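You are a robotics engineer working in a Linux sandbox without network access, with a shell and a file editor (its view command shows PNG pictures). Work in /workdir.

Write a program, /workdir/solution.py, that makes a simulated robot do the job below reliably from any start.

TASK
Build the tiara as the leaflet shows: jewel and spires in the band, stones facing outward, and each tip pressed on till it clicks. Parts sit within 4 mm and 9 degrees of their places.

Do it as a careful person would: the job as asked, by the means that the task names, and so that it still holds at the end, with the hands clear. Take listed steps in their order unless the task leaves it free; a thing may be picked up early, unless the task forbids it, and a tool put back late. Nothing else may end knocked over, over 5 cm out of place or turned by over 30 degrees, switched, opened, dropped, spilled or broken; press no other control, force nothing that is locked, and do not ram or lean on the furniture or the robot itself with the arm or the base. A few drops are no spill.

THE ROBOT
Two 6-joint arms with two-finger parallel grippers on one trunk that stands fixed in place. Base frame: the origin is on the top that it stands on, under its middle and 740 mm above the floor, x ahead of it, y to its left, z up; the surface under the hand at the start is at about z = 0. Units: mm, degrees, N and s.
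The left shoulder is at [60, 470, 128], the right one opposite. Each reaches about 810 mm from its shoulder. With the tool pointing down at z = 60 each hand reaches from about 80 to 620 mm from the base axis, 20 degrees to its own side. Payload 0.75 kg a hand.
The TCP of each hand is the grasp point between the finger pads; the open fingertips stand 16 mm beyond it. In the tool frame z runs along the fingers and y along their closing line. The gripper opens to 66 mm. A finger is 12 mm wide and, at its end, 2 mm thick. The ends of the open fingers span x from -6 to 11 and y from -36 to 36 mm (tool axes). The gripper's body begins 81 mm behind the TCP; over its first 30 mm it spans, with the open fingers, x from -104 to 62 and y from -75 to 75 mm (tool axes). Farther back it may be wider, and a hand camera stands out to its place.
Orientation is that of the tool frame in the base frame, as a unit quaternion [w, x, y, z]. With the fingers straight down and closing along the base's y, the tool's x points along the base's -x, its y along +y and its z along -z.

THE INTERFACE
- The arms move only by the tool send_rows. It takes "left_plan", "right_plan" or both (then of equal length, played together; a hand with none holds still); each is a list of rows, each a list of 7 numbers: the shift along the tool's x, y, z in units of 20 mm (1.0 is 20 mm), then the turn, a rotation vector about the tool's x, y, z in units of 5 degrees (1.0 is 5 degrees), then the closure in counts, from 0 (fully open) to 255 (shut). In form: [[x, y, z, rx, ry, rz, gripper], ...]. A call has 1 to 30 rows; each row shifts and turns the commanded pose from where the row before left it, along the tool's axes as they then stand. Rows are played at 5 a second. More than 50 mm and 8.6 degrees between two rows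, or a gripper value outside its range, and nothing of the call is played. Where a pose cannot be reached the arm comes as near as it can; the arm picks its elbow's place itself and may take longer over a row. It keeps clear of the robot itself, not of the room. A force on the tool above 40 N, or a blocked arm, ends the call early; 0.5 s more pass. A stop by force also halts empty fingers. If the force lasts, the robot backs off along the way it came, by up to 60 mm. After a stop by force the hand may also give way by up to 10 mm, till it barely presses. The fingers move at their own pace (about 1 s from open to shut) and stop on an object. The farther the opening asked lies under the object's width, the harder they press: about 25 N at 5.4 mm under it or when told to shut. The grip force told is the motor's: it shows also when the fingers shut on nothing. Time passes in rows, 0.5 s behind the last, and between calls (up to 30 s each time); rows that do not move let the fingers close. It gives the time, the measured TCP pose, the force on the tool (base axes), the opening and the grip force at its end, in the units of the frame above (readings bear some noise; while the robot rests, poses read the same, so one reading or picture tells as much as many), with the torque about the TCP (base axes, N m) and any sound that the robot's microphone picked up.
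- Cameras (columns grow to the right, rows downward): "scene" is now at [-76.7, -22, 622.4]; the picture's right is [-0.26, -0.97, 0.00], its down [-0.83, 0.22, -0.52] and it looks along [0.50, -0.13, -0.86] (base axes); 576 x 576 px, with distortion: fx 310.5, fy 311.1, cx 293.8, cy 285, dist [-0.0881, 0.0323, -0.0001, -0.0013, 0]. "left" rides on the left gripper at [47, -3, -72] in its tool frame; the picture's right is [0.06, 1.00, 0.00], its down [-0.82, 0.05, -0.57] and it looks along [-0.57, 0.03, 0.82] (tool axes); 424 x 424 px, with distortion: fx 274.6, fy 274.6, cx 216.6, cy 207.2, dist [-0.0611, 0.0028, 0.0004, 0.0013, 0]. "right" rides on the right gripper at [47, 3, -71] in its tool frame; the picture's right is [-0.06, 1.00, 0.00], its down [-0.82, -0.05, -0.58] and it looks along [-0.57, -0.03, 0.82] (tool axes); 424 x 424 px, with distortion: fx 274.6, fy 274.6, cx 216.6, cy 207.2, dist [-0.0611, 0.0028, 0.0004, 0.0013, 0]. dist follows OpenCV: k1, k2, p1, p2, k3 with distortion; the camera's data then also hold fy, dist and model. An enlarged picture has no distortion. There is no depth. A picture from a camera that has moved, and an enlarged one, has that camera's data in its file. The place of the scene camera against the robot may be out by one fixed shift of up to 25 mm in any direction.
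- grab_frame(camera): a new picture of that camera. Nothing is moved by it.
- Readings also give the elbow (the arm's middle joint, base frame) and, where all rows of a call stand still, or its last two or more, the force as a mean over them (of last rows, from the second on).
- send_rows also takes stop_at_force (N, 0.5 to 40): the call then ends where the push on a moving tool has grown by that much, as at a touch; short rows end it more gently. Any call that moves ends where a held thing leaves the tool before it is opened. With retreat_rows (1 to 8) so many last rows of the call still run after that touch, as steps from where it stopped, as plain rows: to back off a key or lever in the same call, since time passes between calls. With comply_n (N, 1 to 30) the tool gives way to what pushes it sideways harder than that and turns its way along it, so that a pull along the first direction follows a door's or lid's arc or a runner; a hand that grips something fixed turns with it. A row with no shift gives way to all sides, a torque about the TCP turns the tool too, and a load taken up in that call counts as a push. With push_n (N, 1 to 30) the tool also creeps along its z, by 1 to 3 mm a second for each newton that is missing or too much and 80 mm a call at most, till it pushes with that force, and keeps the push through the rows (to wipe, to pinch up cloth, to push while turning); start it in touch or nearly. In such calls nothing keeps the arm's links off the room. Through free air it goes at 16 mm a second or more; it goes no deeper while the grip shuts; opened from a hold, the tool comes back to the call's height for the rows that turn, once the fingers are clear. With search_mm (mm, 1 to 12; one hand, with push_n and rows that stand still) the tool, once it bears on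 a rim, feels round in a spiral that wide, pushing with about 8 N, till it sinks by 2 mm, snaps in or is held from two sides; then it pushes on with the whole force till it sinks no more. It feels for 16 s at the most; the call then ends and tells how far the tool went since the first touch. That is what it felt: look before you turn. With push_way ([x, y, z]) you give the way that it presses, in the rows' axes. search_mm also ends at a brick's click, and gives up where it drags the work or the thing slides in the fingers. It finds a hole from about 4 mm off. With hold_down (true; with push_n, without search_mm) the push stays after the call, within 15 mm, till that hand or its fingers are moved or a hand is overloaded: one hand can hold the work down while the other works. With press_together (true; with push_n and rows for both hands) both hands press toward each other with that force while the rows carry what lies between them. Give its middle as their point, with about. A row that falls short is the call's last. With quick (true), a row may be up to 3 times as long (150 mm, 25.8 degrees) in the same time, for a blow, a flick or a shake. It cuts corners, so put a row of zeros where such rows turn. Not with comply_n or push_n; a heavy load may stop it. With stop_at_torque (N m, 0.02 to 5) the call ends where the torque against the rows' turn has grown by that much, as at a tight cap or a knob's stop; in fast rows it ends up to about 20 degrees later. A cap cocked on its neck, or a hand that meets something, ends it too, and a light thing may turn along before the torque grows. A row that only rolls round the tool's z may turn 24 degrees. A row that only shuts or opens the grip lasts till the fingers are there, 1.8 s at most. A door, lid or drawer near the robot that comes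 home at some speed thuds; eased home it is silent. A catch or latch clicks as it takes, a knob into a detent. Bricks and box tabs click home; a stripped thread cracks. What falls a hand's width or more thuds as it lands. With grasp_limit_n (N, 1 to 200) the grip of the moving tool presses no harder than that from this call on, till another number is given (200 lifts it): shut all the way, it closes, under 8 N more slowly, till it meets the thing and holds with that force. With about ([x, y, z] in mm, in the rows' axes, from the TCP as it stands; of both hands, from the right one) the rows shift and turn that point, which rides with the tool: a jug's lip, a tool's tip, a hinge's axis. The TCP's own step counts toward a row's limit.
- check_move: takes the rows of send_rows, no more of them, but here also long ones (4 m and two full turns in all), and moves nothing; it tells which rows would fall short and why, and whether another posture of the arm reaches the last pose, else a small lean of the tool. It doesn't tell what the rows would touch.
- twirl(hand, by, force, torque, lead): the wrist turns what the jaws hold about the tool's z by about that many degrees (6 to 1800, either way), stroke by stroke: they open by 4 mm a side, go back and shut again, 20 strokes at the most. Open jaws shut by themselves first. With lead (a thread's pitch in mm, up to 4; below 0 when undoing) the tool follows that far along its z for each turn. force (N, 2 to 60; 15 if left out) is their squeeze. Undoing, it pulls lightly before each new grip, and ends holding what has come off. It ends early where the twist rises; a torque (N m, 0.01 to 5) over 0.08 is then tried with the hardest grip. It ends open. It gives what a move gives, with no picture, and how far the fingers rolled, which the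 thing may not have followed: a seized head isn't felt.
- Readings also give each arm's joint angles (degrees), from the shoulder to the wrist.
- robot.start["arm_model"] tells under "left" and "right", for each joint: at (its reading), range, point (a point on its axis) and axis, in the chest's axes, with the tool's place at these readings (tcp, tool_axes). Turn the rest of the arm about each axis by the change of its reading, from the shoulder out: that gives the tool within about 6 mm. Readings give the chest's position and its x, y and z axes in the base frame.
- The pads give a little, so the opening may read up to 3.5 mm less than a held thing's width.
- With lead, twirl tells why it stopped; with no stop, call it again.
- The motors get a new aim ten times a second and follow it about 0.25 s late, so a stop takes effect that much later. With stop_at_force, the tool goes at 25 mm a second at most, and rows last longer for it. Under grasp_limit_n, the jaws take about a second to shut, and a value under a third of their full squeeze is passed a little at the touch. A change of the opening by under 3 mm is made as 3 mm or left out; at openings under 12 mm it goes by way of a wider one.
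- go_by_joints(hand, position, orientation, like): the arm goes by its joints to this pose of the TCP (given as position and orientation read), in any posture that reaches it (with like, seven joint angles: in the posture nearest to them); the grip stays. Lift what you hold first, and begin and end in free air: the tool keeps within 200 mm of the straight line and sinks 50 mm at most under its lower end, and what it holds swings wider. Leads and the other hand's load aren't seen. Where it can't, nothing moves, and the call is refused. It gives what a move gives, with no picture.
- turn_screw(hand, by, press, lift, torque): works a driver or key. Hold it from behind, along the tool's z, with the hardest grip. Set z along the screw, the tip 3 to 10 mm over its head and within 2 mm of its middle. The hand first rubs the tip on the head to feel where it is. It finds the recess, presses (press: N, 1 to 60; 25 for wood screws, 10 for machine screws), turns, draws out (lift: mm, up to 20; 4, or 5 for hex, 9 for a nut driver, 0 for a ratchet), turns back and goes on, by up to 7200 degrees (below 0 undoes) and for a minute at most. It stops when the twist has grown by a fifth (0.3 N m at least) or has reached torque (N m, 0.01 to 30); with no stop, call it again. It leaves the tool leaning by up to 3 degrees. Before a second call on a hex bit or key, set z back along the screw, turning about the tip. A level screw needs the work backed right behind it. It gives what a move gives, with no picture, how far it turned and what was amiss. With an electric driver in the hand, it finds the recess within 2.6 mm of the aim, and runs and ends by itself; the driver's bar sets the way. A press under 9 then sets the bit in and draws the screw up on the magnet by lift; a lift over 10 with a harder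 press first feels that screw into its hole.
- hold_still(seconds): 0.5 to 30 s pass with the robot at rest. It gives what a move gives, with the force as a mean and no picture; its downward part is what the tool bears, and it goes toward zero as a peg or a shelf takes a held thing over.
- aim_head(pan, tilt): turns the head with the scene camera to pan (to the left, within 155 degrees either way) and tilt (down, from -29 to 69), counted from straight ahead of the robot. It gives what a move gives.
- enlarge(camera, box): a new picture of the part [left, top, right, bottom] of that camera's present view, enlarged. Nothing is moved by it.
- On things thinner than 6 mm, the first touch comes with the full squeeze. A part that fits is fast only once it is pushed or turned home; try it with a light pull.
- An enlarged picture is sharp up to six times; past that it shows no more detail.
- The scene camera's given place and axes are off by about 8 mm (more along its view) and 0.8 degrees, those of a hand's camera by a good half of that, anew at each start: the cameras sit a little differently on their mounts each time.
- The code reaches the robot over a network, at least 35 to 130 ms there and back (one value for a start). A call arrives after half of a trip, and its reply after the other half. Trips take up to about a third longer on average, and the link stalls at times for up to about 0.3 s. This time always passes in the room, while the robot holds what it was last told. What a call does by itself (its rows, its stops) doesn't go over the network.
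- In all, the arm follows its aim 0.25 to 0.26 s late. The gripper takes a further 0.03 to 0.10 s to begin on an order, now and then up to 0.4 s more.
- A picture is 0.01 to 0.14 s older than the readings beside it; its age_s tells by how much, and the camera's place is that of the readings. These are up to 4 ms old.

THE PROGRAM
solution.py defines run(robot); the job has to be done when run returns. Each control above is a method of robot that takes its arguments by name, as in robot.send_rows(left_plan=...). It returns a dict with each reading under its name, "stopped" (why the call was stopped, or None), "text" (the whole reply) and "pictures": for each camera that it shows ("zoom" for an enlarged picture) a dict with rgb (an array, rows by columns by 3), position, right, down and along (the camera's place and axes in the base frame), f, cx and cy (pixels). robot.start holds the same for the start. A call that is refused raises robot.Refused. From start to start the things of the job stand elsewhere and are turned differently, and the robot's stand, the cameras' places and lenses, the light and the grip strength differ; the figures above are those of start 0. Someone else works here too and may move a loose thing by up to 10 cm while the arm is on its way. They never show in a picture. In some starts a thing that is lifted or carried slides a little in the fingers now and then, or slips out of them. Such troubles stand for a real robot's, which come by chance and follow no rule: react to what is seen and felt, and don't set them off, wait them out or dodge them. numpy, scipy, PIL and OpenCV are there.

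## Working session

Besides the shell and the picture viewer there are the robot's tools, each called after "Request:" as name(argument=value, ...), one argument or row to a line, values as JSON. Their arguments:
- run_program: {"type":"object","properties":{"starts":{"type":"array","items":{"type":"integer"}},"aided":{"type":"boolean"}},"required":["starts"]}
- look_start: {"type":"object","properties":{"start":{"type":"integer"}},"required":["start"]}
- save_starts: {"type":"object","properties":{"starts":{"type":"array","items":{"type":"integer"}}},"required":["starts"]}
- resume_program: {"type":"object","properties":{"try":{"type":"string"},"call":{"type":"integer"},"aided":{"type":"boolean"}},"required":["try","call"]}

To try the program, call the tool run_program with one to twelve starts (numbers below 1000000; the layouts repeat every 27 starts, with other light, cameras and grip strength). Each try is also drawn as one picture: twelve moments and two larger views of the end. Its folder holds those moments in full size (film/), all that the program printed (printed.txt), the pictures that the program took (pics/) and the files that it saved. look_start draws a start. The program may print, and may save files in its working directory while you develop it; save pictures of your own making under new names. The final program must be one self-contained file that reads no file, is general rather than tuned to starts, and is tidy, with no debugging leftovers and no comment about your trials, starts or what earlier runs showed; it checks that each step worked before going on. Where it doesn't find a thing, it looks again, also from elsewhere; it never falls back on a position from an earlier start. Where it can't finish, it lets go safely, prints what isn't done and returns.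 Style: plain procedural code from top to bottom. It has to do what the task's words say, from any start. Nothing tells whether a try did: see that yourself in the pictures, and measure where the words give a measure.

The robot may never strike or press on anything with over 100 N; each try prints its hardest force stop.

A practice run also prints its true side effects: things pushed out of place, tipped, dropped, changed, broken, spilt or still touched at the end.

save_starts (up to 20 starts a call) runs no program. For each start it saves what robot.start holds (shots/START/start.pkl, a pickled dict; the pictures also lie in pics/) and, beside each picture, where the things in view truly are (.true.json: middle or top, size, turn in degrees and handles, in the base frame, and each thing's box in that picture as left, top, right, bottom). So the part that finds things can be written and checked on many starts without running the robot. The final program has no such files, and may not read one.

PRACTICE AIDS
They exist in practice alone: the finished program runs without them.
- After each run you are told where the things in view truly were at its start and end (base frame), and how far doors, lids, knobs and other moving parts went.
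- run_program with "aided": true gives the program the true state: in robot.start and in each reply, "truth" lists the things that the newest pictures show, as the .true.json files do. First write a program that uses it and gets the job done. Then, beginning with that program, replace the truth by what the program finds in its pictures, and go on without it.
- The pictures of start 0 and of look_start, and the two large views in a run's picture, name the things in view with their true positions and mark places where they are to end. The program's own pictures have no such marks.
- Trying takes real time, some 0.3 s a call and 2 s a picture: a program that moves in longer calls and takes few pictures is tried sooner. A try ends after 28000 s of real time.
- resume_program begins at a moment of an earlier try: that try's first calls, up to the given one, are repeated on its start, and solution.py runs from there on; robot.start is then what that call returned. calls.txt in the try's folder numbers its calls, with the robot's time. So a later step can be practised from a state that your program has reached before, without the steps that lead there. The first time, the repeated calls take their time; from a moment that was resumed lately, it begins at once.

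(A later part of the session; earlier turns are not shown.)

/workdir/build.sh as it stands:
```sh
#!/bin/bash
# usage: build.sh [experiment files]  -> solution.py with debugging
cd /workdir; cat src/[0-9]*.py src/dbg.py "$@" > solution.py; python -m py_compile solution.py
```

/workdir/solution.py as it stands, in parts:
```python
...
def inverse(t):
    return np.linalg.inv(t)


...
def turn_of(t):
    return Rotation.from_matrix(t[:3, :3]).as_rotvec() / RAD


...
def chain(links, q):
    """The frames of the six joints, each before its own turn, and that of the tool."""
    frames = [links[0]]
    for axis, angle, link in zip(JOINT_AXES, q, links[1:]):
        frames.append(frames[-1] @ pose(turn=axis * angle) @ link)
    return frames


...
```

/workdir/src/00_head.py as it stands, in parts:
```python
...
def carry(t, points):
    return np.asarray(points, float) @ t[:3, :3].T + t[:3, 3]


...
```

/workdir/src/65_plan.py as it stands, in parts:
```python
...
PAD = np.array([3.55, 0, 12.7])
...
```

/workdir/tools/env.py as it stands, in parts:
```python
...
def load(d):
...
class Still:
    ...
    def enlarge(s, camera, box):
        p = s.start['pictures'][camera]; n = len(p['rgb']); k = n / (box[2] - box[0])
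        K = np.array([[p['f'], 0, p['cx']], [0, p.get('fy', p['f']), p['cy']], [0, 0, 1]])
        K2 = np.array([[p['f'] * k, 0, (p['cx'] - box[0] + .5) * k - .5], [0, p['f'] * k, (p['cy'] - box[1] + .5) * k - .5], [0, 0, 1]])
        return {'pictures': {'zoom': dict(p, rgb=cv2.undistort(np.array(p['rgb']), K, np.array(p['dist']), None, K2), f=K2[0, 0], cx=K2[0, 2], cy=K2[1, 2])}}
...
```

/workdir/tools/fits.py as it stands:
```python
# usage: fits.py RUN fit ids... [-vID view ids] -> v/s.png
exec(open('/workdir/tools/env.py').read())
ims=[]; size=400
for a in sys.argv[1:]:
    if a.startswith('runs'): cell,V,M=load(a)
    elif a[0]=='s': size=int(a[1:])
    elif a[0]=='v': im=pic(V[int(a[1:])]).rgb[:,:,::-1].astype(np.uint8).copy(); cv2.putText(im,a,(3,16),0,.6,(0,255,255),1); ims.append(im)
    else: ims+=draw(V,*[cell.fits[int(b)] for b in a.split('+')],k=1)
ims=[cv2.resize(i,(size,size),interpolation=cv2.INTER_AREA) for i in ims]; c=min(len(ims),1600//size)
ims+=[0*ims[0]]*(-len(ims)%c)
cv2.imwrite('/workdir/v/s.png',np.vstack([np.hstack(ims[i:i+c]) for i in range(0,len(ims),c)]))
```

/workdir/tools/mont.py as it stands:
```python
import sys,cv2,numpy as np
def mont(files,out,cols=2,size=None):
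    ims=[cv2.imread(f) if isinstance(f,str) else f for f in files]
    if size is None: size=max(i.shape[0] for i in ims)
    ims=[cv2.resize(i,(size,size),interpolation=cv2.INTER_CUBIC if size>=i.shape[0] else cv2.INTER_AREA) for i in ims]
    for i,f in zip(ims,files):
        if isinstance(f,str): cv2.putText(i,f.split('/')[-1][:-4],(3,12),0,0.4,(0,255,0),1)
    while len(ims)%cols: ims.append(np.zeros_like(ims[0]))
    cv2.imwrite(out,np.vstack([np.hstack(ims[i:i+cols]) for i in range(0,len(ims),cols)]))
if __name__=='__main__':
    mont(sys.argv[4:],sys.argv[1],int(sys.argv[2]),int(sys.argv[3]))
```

```bash
cd /workdir && grep -v ' cal \|home_in\| rests \| again ' runs/017_start13/notes.txt | cut -c1-230 | tail -n 110
```

```text
[411 v149] down 0 err [ 0.49  0.03 -0.69  0.03 -0.14 -0.06] F [0.6 0.9 8. ] w 2.9 33.3 q [  41.   13.  106.    8.   72. -145.]
[416 v152] fit 64 short spire views [149, 150, 151] n [269, 273, 234] score 0.52 moved [-0.27  1.03  0.45  0.72  0.44 -0.81] slack 0.37
[416 v152] SITS True [-0.27  1.03  0.45  0.72  0.44 -0.81]
[416 v152] PLAN short spire right ease 3.3 opening 16 lean [0, 0] [354.47 -24.69  10.2 ] [ 244.58 -114.78   12.8 ]
[422 v155] fit 65 short spire views [152, 153, 154] n [273, 254, 236] score 0.58 moved [-2.5  -2.67  0.05 -0.04 -0.57  0.82] slack 0.34
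[428 v155] at grasp err [ 0.32 -0.68 -0.21 -0.13 -0.09  0.02] F [0.6 1.6 3.4] w 15.8 0.1 q [ 58.  40.  61.  -2.  77. -29.]
[429 v155] shut err [ 0.2  -1.15 -2.74 -0.13 -0.1   0.02] F [3.5 5.3 4.3] w 2.9 32.7 q [ 58.  40.  62.  -2.  77. -29.]
[435 v158] fit 66 band views [155, 156, 157] n [344, 156, 235] score 0.49 moved [ 0.04  0.1   0.02  0.03  0.   -0.04] slack 0.24
[435 v158] fit 67 short spire views [155, 156, 157] n [246, 244, 106] score 0.45 moved [-0.75 -0.82  0.58 -1.08 -0.41 -0.79] slack 0.01
[435 v158] line up 0 change 1.84 [ 1.13  0.04 -0.5   1.11  0.4   0.75]
[442 v161] fit 68 band views [158, 159, 160] n [325, 135, 237] score 0.48 moved [-0.01  0.05 -0.01  0.   -0.   -0.01] slack 0.21
[442 v161] fit 69 short spire views [158, 159, 160] n [248, 247, 99] score 0.47 moved [-0.07 -0.05 -0.43 -0.24  0.14  0.01] slack 0.00
[442 v161] line up 1 change 0.58 [-0.06 -0.1   0.44  0.25 -0.14 -0.02]
[448 v161] entered err [ 0.96  1.9  12.3   0.74 -0.27  0.08] F [-0.7 -0.9  9.9] w 2.9 34.0 q [ 63.  14. 102.   0.  61.  12.]
[454 v164] fit 70 band views [161, 162, 163] n [348, 143, 212] score 0.47 moved [ 0.07 -0.02 -0.    0.02 -0.    0.  ] slack 0.24
[454 v164] fit 71 short spire views [161, 162, 163] n [247, 216, 79] score 0.49 moved [-0.08 -0.09  0.26 -0.15  0.13  0.06] slack 0.01
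[454 v164] line up 0 change 0.39 [ 0.03 -0.08 -0.25  0.17 -0.13 -0.05]
[460 v164] entered err [-0.08  0.11  9.83  0.21 -0.01 -0.11] F [-1.   0.5  8.6] w 2.9 33.3 q [ 63.  14. 102.   0.  61.  12.]
[461 v164] down 0 err [ 0.21  0.19  0.06 -0.01  0.03  0.  ] F [-0.3  0.2  5.8] w 2.9 32.8 q [ 63.  15. 103.   0.  60.  12.]
[466 v167] fit 72 short spire views [164, 165, 166] n [264, 274, 87] score 0.58 moved [ 0.05  0.35 -0.06 -0.42 -0.02  0.81] slack 0.29
[466 v167] SITS True [ 0.05  0.35 -0.06 -0.42 -0.02  0.81]
[466 v167] PLAN shortest spire right ease 3.4 opening 16 lean [35, 35] [354.46 116.31  10.2 ] [ 335.28 -221.76   12.41]
[472 v170] fit 73 shortest spire views [167, 168, 169] n [231, 204, 87] score 0.29 moved [-1.32 -0.89 -0.03  0.22  0.79  1.57] slack 0.35
[472 v170] TROUBLE the shortest spire is not where it was
[498 v192] band ring 0.59 [ 303 -160   18] 210
[501 v195] fit 74 band views [192, 193, 194] n [549, 556, 580] score 0.31 moved [-0.64  2.52  0.12  0.07  0.14 -0.86] slack 0.43
[501 v195] fit 75 band views [192, 193, 194] n [549, 556, 580] score 0.31 moved [-0.01  0.04  0.01 -0.    0.02  0.  ] slack 0.40
[501 v195] fit 76 band views [192, 193, 194] n [548, 561, 575] score 0.20 moved [-0.39  2.15 -0.01  0.29  0.04  1.96] slack 0.26
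[501 v195] fit 77 band views [192, 193, 194] n [547, 561, 578] score 0.20 moved [-0.08  0.14 -0.    0.02 -0.    0.38] slack 0.17
[501 v195] fit 78 band views [192, 193, 194] n [547, 556, 584] score 0.19 moved [-0.62  1.96  0.04  0.36  0.04 -4.14] slack 0.24
[501 v195] fit 79 band views [192, 193, 194] n [548, 556, 578] score 0.19 moved [-0.08 -0.01  0.01  0.03  0.   -0.25] slack 0.27
[501 v195] tip 0.95 [ 295. -384.   16.]
[501 v195] tip 0.92 [ 349. -375.   16.]
[501 v195] tip 0.91 [ 326.5 -306.     8. ]
[501 v195] tip 0.90 [ 320.5 -504.     8. ]
[501 v195] tip 0.90 [ 361. -447.   16.]
[501 v195] tip 0.80 [ 178.  -208.5    8. ]
[501 v195] tip 0.79 [ 212.5 -477.     8. ]
[501 v195] tip 0.66 [ 356.5 -498.     8. ]
[501 v195] tip 0.61 [ 466.  -433.5    8. ]
[501 v195] PLAN shortest spire right ease 3.7 opening 16 lean [35, 35] [349.92 112.5   10.2 ] [ 335.2  -221.52   11.96]
[507 v198] fit 89 shortest spire views [195, 196, 197] n [231, 255, 117] score 0.51 moved [-0.02 -0.19  0.02 -0.45 -0.04 -0.01] slack 0.23
[510 v198] at grasp err [ 0.6  -0.57  0.12  0.03  0.12 -0.03] F [-0.5 -0.2  2.4] w 15.4 0.1 q [ 59.  46.  60.  24.  46. 139.]
[511 v198] shut err [ 0.63 -0.55 -0.17  0.04  0.1  -0.05] F [-0.6 -2.7  4.1] w 2.9 32.7 q [ 59.  46.  60.  24.  46. 139.]
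[518 v201] fit 90 band views [198, 199, 200] n [432, 221, 447] score 0.47 moved [ 0.15 -0.05  0.13  0.03  0.    0.02] slack 0.58
[518 v201] fit 91 shortest spire views [198, 199, 200] n [202, 200, 263] score 0.47 moved [-0.25  0.08 -0.49  0.07  0.14  0.17] slack 0.01
[518 v201] line up 0 change 0.92 [ 0.34 -0.12  0.6  -0.04 -0.14 -0.15]
[525 v201] entered err [ 0.16  0.27  7.59  0.24 -0.33 -0.12] F [0.3 0.1 3.3] w 2.9 33.2 q [40. 34. 79.  6. 99. 15.]
[526 v201] down 0 err [-0.25 -0.77 -0.01 -0.18  0.03 -0.05] F [0.7 0.2 5.7] w 2.9 32.7 q [40. 35. 80.  5. 99. 15.]
[531 v204] fit 92 shortest spire views [201, 202, 203] n [226, 252, 215] score 0.54 moved [-0.32 -0.3   0.37  0.37 -0.16  0.1 ] slack 0.35
[531 v204] SITS True [-0.32 -0.3   0.37  0.37 -0.16  0.1 ]
[531 v204] PLAN shortest spire right ease 5.0 opening 16 lean [0, 0] [282.48 -28.77  10.2 ] [265.25 -95.89  12.47]
[537 v207] fit 93 shortest spire views [204, 205, 206] n [231, 237, 0] score 0.45 moved [-0.43 -0.98  0.13 -0.05  0.18  0.28] slack 0.16
[544 v207] at grasp err [-0.26 -0.61 -0.05 -0.09  0.08  0.06] F [-2.3 -7.2  0.5] w 15.8 0.1 q [ 65.  33.  75.  -1.  71. -23.]
[545 v207] shut err [-0.07 -0.41  0.09 -0.06  0.06  0.06] F [-4.9 -9.9  0.1] w 2.9 33.1 q [ 65.  33.  75.  -1.  71. -23.]
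[551 v210] fit 94 band views [207, 208, 209] n [338, 326, 364] score 0.51 moved [-0.23 -0.18  0.15  0.04 -0.01 -0.31] slack 0.37
[551 v210] fit 95 shortest spire views [207, 208, 209] n [207, 213, 187] score 0.46 moved [-0.69  0.73 -0.77 -0.19 -0.02 -0.15] slack 0.01
[551 v210] line up 0 change 1.82 [ 0.81 -0.9   0.95  0.23  0.01 -0.16]
[557 v213] fit 96 band views [210, 211, 212] n [323, 289, 352] score 0.51 moved [ 0.12 -0.22  0.01  0.01 -0.   -0.  ] slack 0.26
[557 v213] fit 97 shortest spire views [210, 211, 212] n [207, 234, 191] score 0.44 moved [-0.28 -0.96  0.24 -0.37  0.57 -0.13] slack 0.04
[557 v213] line up 1 change 1.08 [-0.05  0.45 -0.18  0.38 -0.57  0.13]
[563 v216] fit 98 band views [213, 214, 215] n [326, 280, 353] score 0.52 moved [ 0.02  0.07  0.02  0.01 -0.   -0.  ] slack 0.27
[563 v216] fit 99 shortest spire views [213, 214, 215] n [208, 237, 188] score 0.45 moved [ 0.18  0.11 -0.34  0.29 -0.21 -0.  ] slack 0.01
[563 v216] line up 2 change 0.54 [-0.    0.18  0.35 -0.28  0.21  0.  ]
[565 v216] entered err [-0.25  0.14  6.67 -0.07  0.01  0.09] F [0.2 0.3 2.9] w 2.9 33.5 q [62. 20. 95. -1. 63. 34.]
[566 v216] down 0 err [ 0.14  0.3  -1.17 -0.08  0.02  0.04] F [0.5 0.6 2.5] w 2.9 32.4 q [62. 21. 96. -1. 62. 34.]
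[571 v219] fit 100 shortest spire views [216, 217, 218] n [226, 215, 192] score 0.52 moved [-0.05  0.12  0.36 -0.73  0.06 -0.15] slack 0.15
[571 v219] SITS True [-0.05  0.12  0.36 -0.73  0.06 -0.15]
[571 v219] PLAN crystal tip right ease 4.0 opening 24 lean [44, 44] [ 295.78 -374.12   14.87] [ 239.25 -192.73   93.32]
[584 v222] at grasp err [ 0.1   0.05 -0.07  0.    0.35 -0.11] F [ 5.4 -0.7 -5.4] w 23.8 0.1 q [-14.   6. 142.  50.  58.  42.]
[585 v222] shut err [ 0.2   0.12  0.32  0.01  0.19 -0.12] F [ 5.8 -0.8  0.4] w 13.0 32.8 q [-14.   6. 142.  51.  58.  41.]
[592 v225] fit 102 tallest spire views [222, 223, 224] n [336, 191, 387] score 0.58 moved [-0.35  0.2  -0.16  0.06  0.18  1.51] slack 0.18
[592 v225] fit 103 crystal tip views [222, 223, 224] n [101, 125, 102] score 0.41 moved [-0.59  0.11  0.11  0.18 -0.25 -0.  ] slack 0.01
[592 v225] line up 0 change 1.01 [ 0.7   0.23 -0.33 -0.12  0.43  1.52]
[599 v228] fit 104 tallest spire views [225, 226, 227] n [331, 180, 340] score 0.59 moved [-0.14 -0.13 -0.03  0.05  0.1   0.04] slack 0.26
[599 v228] fit 105 crystal tip views [225, 226, 227] n [99, 125, 103] score 0.38 moved [ 0.17  0.1   0.02  0.11  0.07 -0.06] slack 0.02
[599 v228] fit 106 crystal tip views [225, 226, 227] n [98, 126, 108] score 0.38 moved [ 0.19  0.13  0.03 -0.11  0.16 -0.55] slack 0.02
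[599 v228] line up 1 change 0.56 [-0.19 -0.31 -0.06  0.16 -0.06  0.58]
[605 v228] press 2.5 0 [0.62 0.68 3.43] F [0.  1.8 3.4] w 13.0
[606 v228] press 0 0 [0.12 0.34 0.31] F [0.3 1.9 3. ] w 13.0
[607 v228] press 0 5 [ 0.9  -1.32 -1.35] F [-0.1  0.5  3.3] w 13.0
[608 v228] press 0 10 [ 2.37 -1.77 -3.5 ] F [ 2.1 -0.5  3.4] w 13.0
[614 v231] fit 107 crystal tip views [228, 229, 230] n [160, 157, 140] score 0.06 moved [ 1.33  0.8   0.6   0.43 -0.37 -0.03] slack 0.17
[614 v231] SITS False [ 0.  0.  0. -0.  0.  0.]
[614 v231] TROUBLE the crystal tip does not sit on its spire
[639 v253] band ring 0.57 [ 303 -160   18] 210
[642 v256] fit 108 band views [253, 254, 255] n [558, 556, 558] score 0.27 moved [-0.87  2.17  0.04 -0.06  0.26 -1.18] slack 0.33
[642 v256] fit 109 band views [253, 254, 255] n [558, 556, 558] score 0.27 moved [-0.01  0.02  0.   -0.01  0.02  0.  ] slack 0.30
[642 v256] fit 110 band views [253, 254, 255] n [556, 562, 565] score 0.19 moved [-0.49  1.61 -0.01  0.17  0.08  1.37] slack 0.19
[642 v256] fit 111 band views [253, 254, 255] n [556, 562, 565] score 0.19 moved [-0.08 -0.   -0.    0.02  0.02 -0.12] slack 0.21
[642 v256] fit 112 band views [253, 254, 255] n [554, 556, 568] score 0.18 moved [-0.71  1.63  0.04  0.38  0.1  -4.67] slack 0.24
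[642 v256] fit 113 band views [253, 254, 255] n [554, 556, 568] score 0.18 moved [ 0.15 -0.16  0.    0.05  0.01 -0.13] slack 0.27
[642 v256] TROUBLE the band was not found
[663 v277] band ring 0.57 [ 303 -160   18] 210
[666 v280] fit 114 band views [277, 278, 279] n [558, 556, 558] score 0.28 moved [-0.85  2.21  0.05 -0.06  0.26 -1.17] slack 0.41
[666 v280] fit 115 band views [277, 278, 279] n [559, 556, 558] score 0.27 moved [-0.01  0.01  0.   -0.02  0.02 -0.  ] slack 0.36
[666 v280] fit 116 band views [277, 278, 279] n [556, 561, 565] score 0.19 moved [-0.45  1.75 -0.01  0.22  0.11  1.63] slack 0.19
[666 v280] fit 117 band views [277, 278, 279] n [556, 561, 565] score 0.19 moved [-0.01  0.03 -0.    0.03  0.02  0.01] slack 0.21
[666 v280] fit 118 band views [277, 278, 279] n [554, 556, 568] score 0.18 moved [-0.72  1.73  0.05  0.34  0.08 -4.49] slack 0.29
[666 v280] fit 119 band views [277, 278, 279] n [554, 556, 568] score 0.18 moved [ 0.02 -0.16  0.    0.04  0.01 -0.19] slack 0.30
[666 v280] TROUBLE the band was not found
[687 v301] band ring 0.57 [ 303 -160   18] 210
[690 v304] fit 120 band views [301, 302, 303] n [558, 556, 558] score 0.28 moved [-0.84  2.23  0.06 -0.06  0.25 -1.18] slack 0.45
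[690 v304] fit 121 band views [301, 302, 303] n [559, 556, 558] score 0.28 moved [-0.01  0.02  0.   -0.02  0.02  0.  ] slack 0.40
[690 v304] fit 122 band views [301, 302, 303] n [556, 561, 565] score 0.19 moved [-0.44  1.69 -0.    0.21  0.09  1.55] slack 0.22
[690 v304] fit 123 band views [301, 302, 303] n [556, 561, 565] score 0.19 moved [ 0.06 -0.02 -0.    0.02  0.02 -0.12] slack 0.26
[690 v304] fit 124 band views [301, 302, 303] n [554, 556, 573] score 0.17 moved [-0.89  1.84  0.04  0.32  0.04 -4.17] slack 0.22
[690 v304] fit 125 band views [301, 302, 303] n [554, 556, 568] score 0.17 moved [ 0.15 -0.21  0.01  0.04  0.01 -0.49] slack 0.33
[690 v304] TROUBLE the band was not found
real 785 s
```

View /workdir/runs/017_start0/film.png

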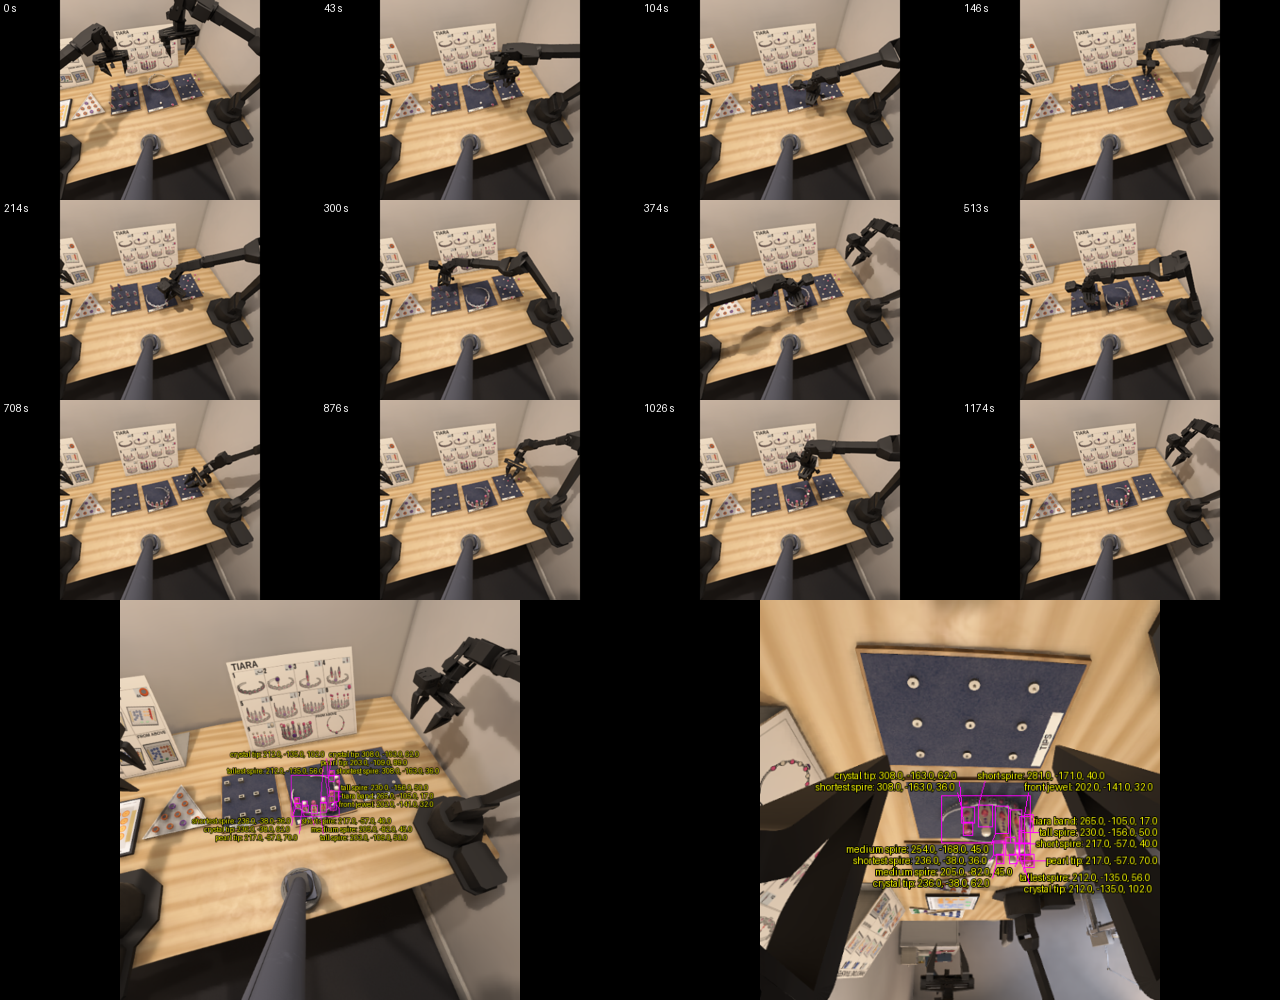

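```bash
cd /workdir && export OMP_NUM_THREADS=1 && python tools/fits.py runs/017_start13 s520 v225 v226 v227 104+105 && grep 'crystal tip views\|pearl tip views' runs/017_start0/notes.txt | cut -c1-160 | head -40
```

```text
[563 v200] fit 85 crystal tip views [197, 198, 199] n [99, 124, 107] score 0.48 moved [ 0.48  0.31  0.72 -0.22  0.27  0.09] slack 0.02
[571 v203] fit 87 crystal tip views [200, 201, 202] n [91, 124, 102] score 0.47 moved [ 0.34 -0.1   0.06 -0.07  0.11  0.01] slack 0.01
[585 v206] fit 88 crystal tip views [203, 204, 205] n [168, 158, 136] score 0.50 moved [-0.31 -0.21  0.52  0.28  0.69 -0.22] slack 0.42
[602 v212] fit 91 crystal tip views [209, 210, 211] n [129, 126, 90] score 0.48 moved [ 0.23  0.59 -1.14  2.52  0.62 -0.06] slack 0.01
[609 v215] fit 93 crystal tip views [212, 213, 214] n [138, 127, 87] score 0.44 moved [ 0.01  0.11  0.35  0.09 -0.2  -0.04] slack 0.01
[618 v218] fit 95 crystal tip views [215, 216, 217] n [123, 126, 85] score 0.41 moved [-0.2   0.22  0.97  2.59  0.03 -0.02] slack 0.02
[628 v221] fit 97 crystal tip views [218, 219, 220] n [133, 128, 81] score 0.45 moved [ 0.12  0.12  0.46 -0.11 -0.09  0.01] slack 0.01
[644 v224] fit 98 crystal tip views [221, 222, 223] n [164, 158, 107] score 0.43 moved [-0.41 -1.04  0.61  1.05  0.1  -0.2 ] slack 0.43
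[662 v230] fit 101 crystal tip views [227, 228, 229] n [120, 121, 29] score 0.40 moved [ 0.31  0.88 -0.88 -0.34  0.98 -0.18] slack 0.02
[667 v233] fit 103 crystal tip views [230, 231, 232] n [115, 125, 35] score 0.36 moved [-0.05 -0.01  0.3  -0.39  0.58 -0.03] slack 0.02
[667 v233] fit 104 crystal tip views [230, 231, 232] n [113, 131, 46] score 0.38 moved [-0.32  0.64  0.25  0.48  1.43 -0.09] slack 0.03
[672 v236] fit 106 crystal tip views [233, 234, 235] n [117, 132, 42] score 0.43 moved [ 0.35  0.01  0.35  0.12 -0.11 -0.05] slack 0.03
[687 v239] fit 107 crystal tip views [236, 237, 238] n [157, 162, 0] score 0.39 moved [-0.32 -0.17  0.5  -1.27 -0.06 -0.17] slack 0.09
[704 v245] fit 110 crystal tip views [242, 243, 244] n [120, 120, 92] score 0.50 moved [ 0.03 -0.03  0.34 -0.73 -0.18 -0.04] slack 0.01
[708 v248] fit 112 crystal tip views [245, 246, 247] n [120, 120, 91] score 0.50 moved [ 0.01 -0.08 -0.01 -0.5   0.02 -0.03] slack 0.02
[720 v251] fit 113 crystal tip views [248, 249, 250] n [157, 157, 110] score 0.47 moved [-0.16 -0.39  0.57 -1.12  0.58 -0.3 ] slack 0.24
[739 v257] fit 116 crystal tip views [254, 255, 256] n [100, 124, 104] score 0.47 moved [ 0.46 -0.11 -0.25 -0.44  0.39  0.18] slack 0.02
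[755 v260] fit 117 crystal tip views [257, 258, 259] n [156, 159, 139] score 0.45 moved [-0.66  0.23  0.78  0.9   1.79 -0.2 ] slack 0.28
[774 v266] fit 120 pearl tip views [263, 264, 265] n [97, 92, 92] score 0.48 moved [ 0.23  0.16 -0.22  0.43 -0.15  0.13] slack 0.01
[779 v269] fit 122 pearl tip views [266, 267, 268] n [94, 95, 95] score 0.43 moved [-0.12  0.38 -0.06  0.21  0.3   0.07] slack 0.02
[795 v272] fit 123 pearl tip views [269, 270, 271] n [149, 127, 129] score 0.52 moved [ 0.12 -0.03  0.35 -0.55  0.86 -0.24] slack 0.28
[815 v278] fit 126 pearl tip views [275, 276, 277] n [98, 103, 0] score 0.68 moved [ 0.89  0.92 -0.5   0.43  1.15  0.22] slack 0.01
[821 v281] fit 128 pearl tip views [278, 279, 280] n [96, 103, 0] score 0.63 moved [ 0.04 -0.03  0.18 -0.05  0.08  0.02] slack 0.01
[840 v284] fit 129 pearl tip views [281, 282, 283] n [135, 129, 16] score 0.66 moved [-0.26  0.27  0.47  0.07 -0.07 -0.3 ] slack 0.20
[858 v290] fit 132 pearl tip views [287, 288, 289] n [97, 93, 95] score 0.49 moved [ 0.1   0.28  0.01 -0.26 -0.26  0.11] slack 0.01
[864 v293] fit 134 pearl tip views [290, 291, 292] n [94, 92, 96] score 0.47 moved [-0.47  0.17  0.3   0.59  2.94 -0.02] slack 0.01
[870 v296] fit 136 pearl tip views [293, 294, 295] n [93, 89, 92] score 0.43 moved [-0.15 -0.06  0.14  0.29  1.7   0.02] slack 0.01
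[890 v299] fit 137 pearl tip views [296, 297, 298] n [154, 124, 128] score 0.58 moved [-0.33 -0.61  0.53  0.05  0.86 -0.22] slack 0.18
[908 v305] fit 140 pearl tip views [302, 303, 304] n [70, 115, 93] score 0.52 moved [ 0.59 -0.02  0.33 -0.3   0.12  0.11] slack 0.01
[914 v308] fit 142 pearl tip views [305, 306, 307] n [75, 110, 95] score 0.46 moved [-0.62  0.19  0.08 -0.04  2.94  0.12] slack 0.01
[921 v311] fit 144 pearl tip views [308, 309, 310] n [76, 109, 95] score 0.51 moved [-0.06  0.15 -0.01 -0.06  0.9   0.08] slack 0.01
[937 v314] fit 145 pearl tip views [311, 312, 313] n [150, 131, 126] score 0.49 moved [ 0.34 -0.25  0.17 -0.08 -0.48  0.03] slack 0.19
```

View /workdir/v/s.png

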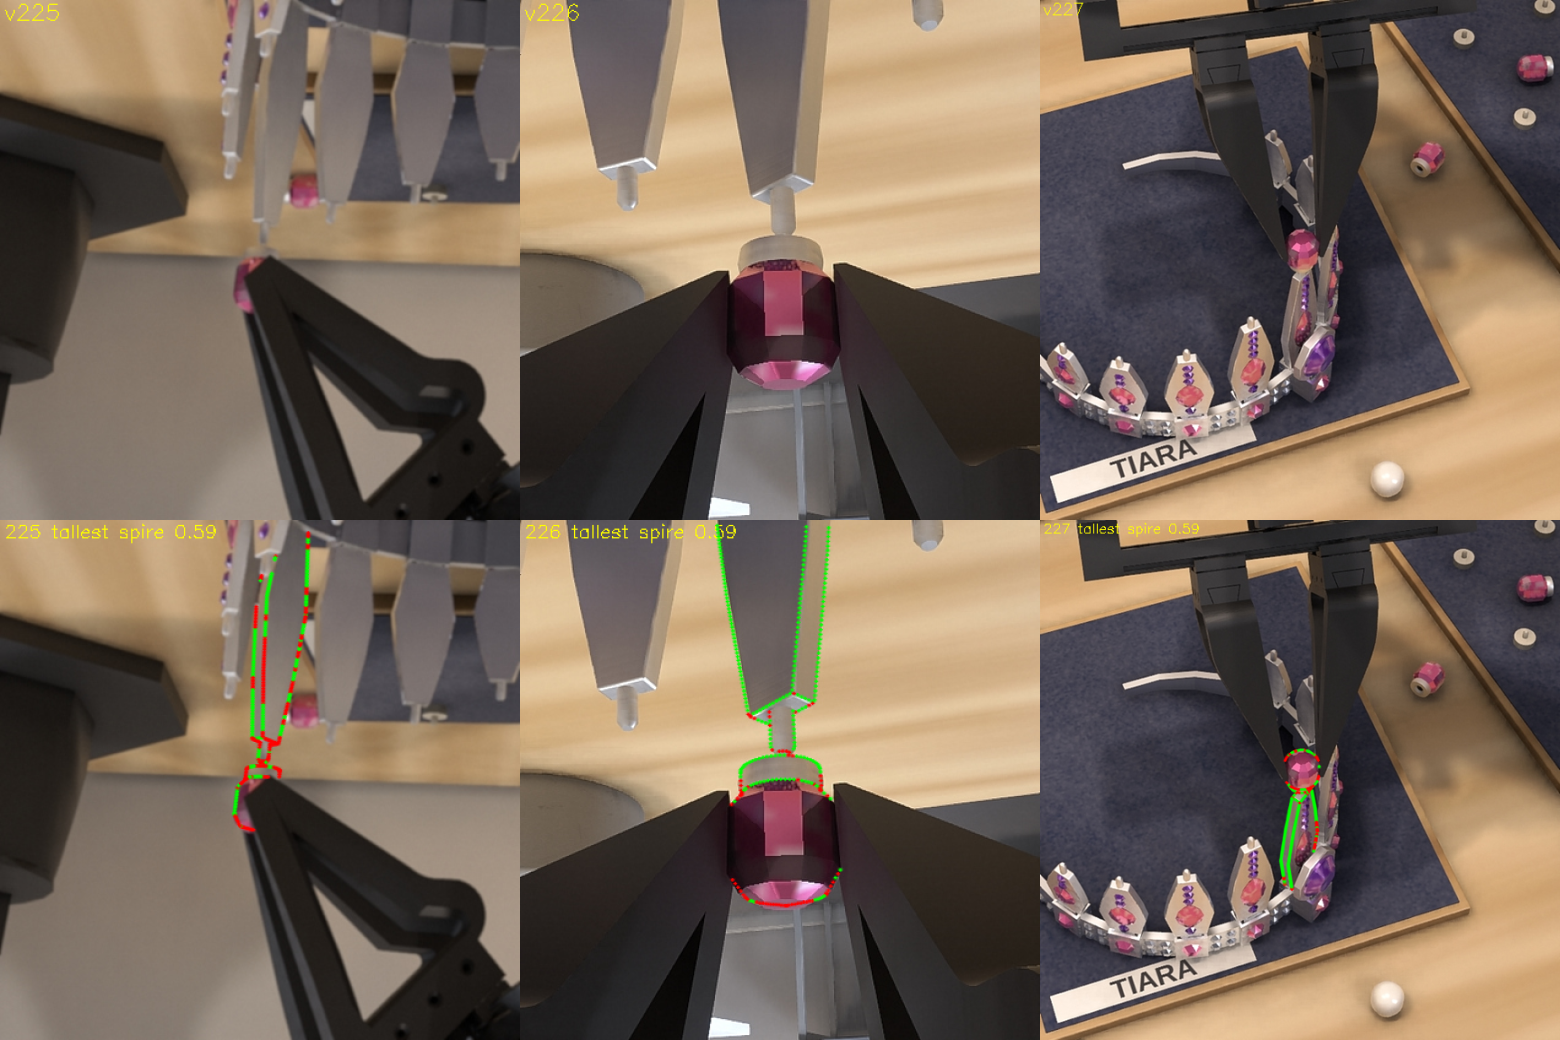

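```bash
cd /workdir && sed -n '595,618p' runs/017_start13/calls.txt | cut -c1-260; ls runs/017_start13 runs/017_start13/pics | head -30; ls runs/017_start13/pics | wc -l; cat > t16.py <<'E'
exec(open('/workdir/tools/env.py').read())
cell,V,M=load('runs/017_start13')
for m in M:
    if 596<=m['call']<=612: print(m['call'], m['arm'], carry(m['tool'],PAD), m['force'], m['opening'], m['grip_force'], m['time'], m['extra'])
E
python t16.py
```

```text
595 803.6 s send_rows
596 804.7 s send_rows
597 804.8 s enlarge
598 804.9 s enlarge
599 805.0 s enlarge
600 806.4 s send_rows
601 807.5 s send_rows
602 808.7 s send_rows
603 809.9 s send_rows
604 811.0 s send_rows
605 812.6 s send_rows
606 813.8 s send_rows
607 815.0 s send_rows
608 816.5 s send_rows
609 817.5 s send_rows
610 818.5 s send_rows
611 820.8 s send_rows
612 820.9 s enlarge
613 821.0 s enlarge
614 821.1 s enlarge
615 821.3 s enlarge
616 821.4 s enlarge
617 821.5 s enlarge
618 822.8 s send_rows
runs/017_start13:
calls.txt
film
film.png
log.pkl
notes.txt
pics
printed.txt
solution.py

runs/017_start13/pics:
000_left.json
000_left.png
000_right.json
000_right.png
000_scene.json
000_scene.png
006_zoom.json
006_zoom.png
007_zoom.json
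007_zoom.png
009_zoom.json
009_zoom.png
010_zoom.json
010_zoom.png
011_zoom.json
011_zoom.png
013_zoom.json
013_zoom.png
016_zoom.json
620
596 right [ 240.21 -192.52  110.26] [3.9 2.9 0.8] 13.0 33.1 804.7 {'stopped': None}
600 right [ 240.39 -193.06  110.04] [-1.3 -1.9  2. ] 13.0 33.3 806.4 {'stopped': None}
601 right [ 239.27 -193.38  109.33] [-5.1 -5.4  0. ] 13.0 33.5 807.5 {'stopped': None}
602 right [ 240.8  -192.57  110.72] [-2.  -0.5 -4.9] 13.0 33.3 808.7 {'stopped': None}
603 right [ 240.37 -192.27  109.79] [3.4 3.7 1.3] 13.0 32.7 809.9 {'stopped': None}
604 right [ 239.95 -192.84  110.01] [-1.1  0.9  0.8] 13.0 32.8 811.0 {'stopped': None}
605 right [ 240.53 -192.43  105.29] [0.  1.8 3.4] 13.0 33.3 812.6 {'stopped': None}
606 right [ 240.04 -192.76  102.17] [0.3 1.9 3. ] 13.0 33.4 813.8 {'stopped': None}
607 right [ 240.79 -194.42  100.51] [-0.1  0.5  3.3] 13.0 32.9 815.0 {'stopped': None}
608 right [ 242.22 -194.83   98.37] [ 2.1 -0.5  3.4] 13.0 33.1 816.5 {'stopped': None}
609 right [ 240.88 -193.37   97.93] [0.7 0.5 2.5] 13.0 33.7 817.5 {'stopped': None}
610 right [ 239.76 -193.12   98.07] [-1.1 -0.9  1.1] 21.0 0.0 818.5 {'stopped': None}
611 right [ 239.64 -193.64  118.5 ] [-0.6  1.  -5.3] 21.0 0.0 820.8 {'stopped': None}
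```

```bash
cd /workdir && cat runs/017_start13/pics/597_zoom.json | head -c 600; echo; cat > t16.py <<'E'
exec(open('/workdir/tools/env.py').read())
cell,V,M=load('runs/017_start13')
arm=cell.right
A={m['call']:m['aim'] for m in M}
calls=[]
for a,b in ((604,605),(605,606),(606,607),(607,608)):
    aims=np.linspace(A[a],A[b],4 if a==604 else 3)
    for p,q in zip(aims,aims[1:]):
        s=inverse(chain(arm.links,p)[-1])@chain(arm.links,q)[-1]
        calls.append([[*map(float,s[:3,3]/20),*map(float,turn_of(s)/5),255],[0,0,0,0,0,0,255]])
boxes={}
for i in (225,226,227):
    v=V[i]; n=v.arm.name if v.arm else 'scene'; L=cell.robot.start['pictures'][n]; k=v.f/L['f']; size=len(L['rgb'])
    x=L['cx']-v.centre[0]/k; y=L['cy']-v.centre[1]/k
    boxes[n]=[int(x),int(y),int(x+size/k),int(y+size/k)]
open('solution.py','w').write('''
def run(robot):
    for rows in [None]+%r:
        if rows:
            r=robot.send_rows(right_plan=rows); print(r['right_position'], r['right_force'], r['right_width'], r.get('heard'))
        for n,b in %r.items(): robot.enlarge(camera=n, box=b)
'''%(calls,boxes)); print(boxes)
E
python t16.py
```

```text
{"position": [320.8, 417.1, 241.2], "right": [0.9985, 0.0043, -0.0561], "down": [0.0481, -0.5821, 0.8117], "along": [-0.0291, -0.8131, -0.5814], "f": 1613.8, "cx": 450.6, "cy": -134.4, "age_s": 0.089}
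{'left': [126, 280, 200, 354], 'right': [118, 57, 300, 240], 'scene': [256, 252, 353, 349]}
```

Request:
resume_program(
  try="017_start13",
  call=604,
)

```text
start 13: the program ran to its end; ended at 824 s after 39 calls; force stops 0; side effects: ti tip is still touched; picture: runs/018_start13/film.png
truly, at the start (base frame, mm): tiara band middle [396.0, -187.0, 17.0], turned -6.0 degrees; front jewel middle [279.0, 74.0, 29.0], turned -89.0 degrees; shortest spire middle [284.0, -20.0, 33.0], turned -89.0 degrees; short spire middle [352.0, -19.0, 38.0], turned -89.0 degrees; medium spire middle [350.0, 75.0, 42.0], turned -89.0 degrees; tall spire middle [418.0, 77.0, 47.0], turned -89.0 degrees; tallest spire middle [283.0, 121.0, 53.0], turned -89.0 degrees; tall spire middle [417.0, 124.0, 47.0], turned -89.0 degrees; medium spire middle [351.0, 28.0, 42.0], turned -89.0 degrees; short spire middle [283.0, 27.0, 38.0], turned -89.0 degrees; shortest spire middle [349.0, 122.0, 33.0], turned -89.0 degrees; crystal tip middle [328.0, -503.0, 9.0], turned -75.0 degrees; pearl tip middle [361.0, -490.0, 8.0], turned -25.0 degrees; crystal tip middle [219.0, -476.0, 7.0], turned 6.0 degrees; pearl tip middle [367.0, -441.0, 16.0], turned 128.0 degrees; crystal tip middle [261.0, -152.0, 15.0], turned 40.0 degrees
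truly, at the end (base frame, mm): tiara band middle [293.0, -159.0, 17.0], turned -60.0 degrees; front jewel middle [230.0, -195.0, 32.0], turned -60.0 degrees; shortest spire middle [264.0, -92.0, 36.0], turned -148.0 degrees; short spire middle [244.0, -111.0, 40.0], turned -125.0 degrees; medium spire middle [283.0, -222.0, 45.0], turned -16.0 degrees; tall spire middle [258.0, -210.0, 50.0], turned -38.0 degrees; tallest spire middle [237.0, -192.0, 56.0], turned -60.0 degrees; tall spire middle [231.0, -164.0, 50.0], turned -84.0 degrees; medium spire middle [232.0, -136.0, 45.0], turned -104.0 degrees; short spire middle [310.0, -225.0, 40.0], turned 6.0 degrees; shortest spire middle [336.0, -217.0, 36.0], turned 28.0 degrees; crystal tip middle [328.0, -503.0, 9.0], turned -75.0 degrees; pearl tip middle [361.0, -490.0, 8.0], turned -25.0 degrees; crystal tip middle [219.0, -476.0, 7.0], turned 6.0 degrees; pearl tip middle [367.0, -441.0, 16.0], turned 128.0 degrees; crystal tip middle [329.0, -298.0, 7.0], turned 31.0 degrees
[244.9, -189.0, 116.4] [0.0, 0.1, 2.9] 13.0 None
[245.3, -188.4, 114.0] [1.4, 0.4, 4.7] 13.0 None
[245.0, -189.0, 112.8] [0.3, 1.8, 3.5] 13.0 None
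[245.0, -188.9, 110.5] [0.5, 0.8, 4.2] 13.0 None
[245.0, -189.5, 109.3] [0.0, 1.7, 3.7] 13.0 None
[245.5, -189.8, 108.1] [-0.5, 1.9, 2.1] 13.0 None
[245.9, -190.4, 106.7] [0.6, 1.9, 3.0] 13.0 None
[246.6, -191.6, 105.9] [1.2, -0.8, 2.7] 13.0 None
[246.6, -191.5, 105.7] [-0.1, -0.8, 2.0] 13.0 None
```

```bash
cd /workdir && ./build.sh; ls runs/018_start13/pics | grep png | tail -32 | tr '\n' ' '; python - <<'E'
import cv2,glob,numpy as np
fs=sorted(glob.glob('runs/018_start13/pics/*zoom.png'))[-30:]
ims=[cv2.resize(cv2.imread(f),(266,266),interpolation=cv2.INTER_AREA) for f in fs]
idx=[0,1,2,3,5,9]
cv2.imwrite('v/s.png',np.vstack([np.hstack([ims[3*i+c] for i in idx]) for c in range(3)]))
E
```

```text
655_zoom.png 656_zoom.png 657_zoom.png 659_zoom.png 660_zoom.png 661_zoom.png 663_zoom.png 664_zoom.png 665_zoom.png 667_zoom.png 668_zoom.png 669_zoom.png 671_zoom.png 672_zoom.png 673_zoom.png 675_zoom.png 676_zoom.png 677_zoom.png 680_zoom.png 681_zoom.png 682_zoom.png 684_zoom.png 685_zoom.png 686_zoom.png 688_zoom.png 689_zoom.png 690_zoom.png 692_zoom.png 693_zoom.png 694_zoom.png 
```

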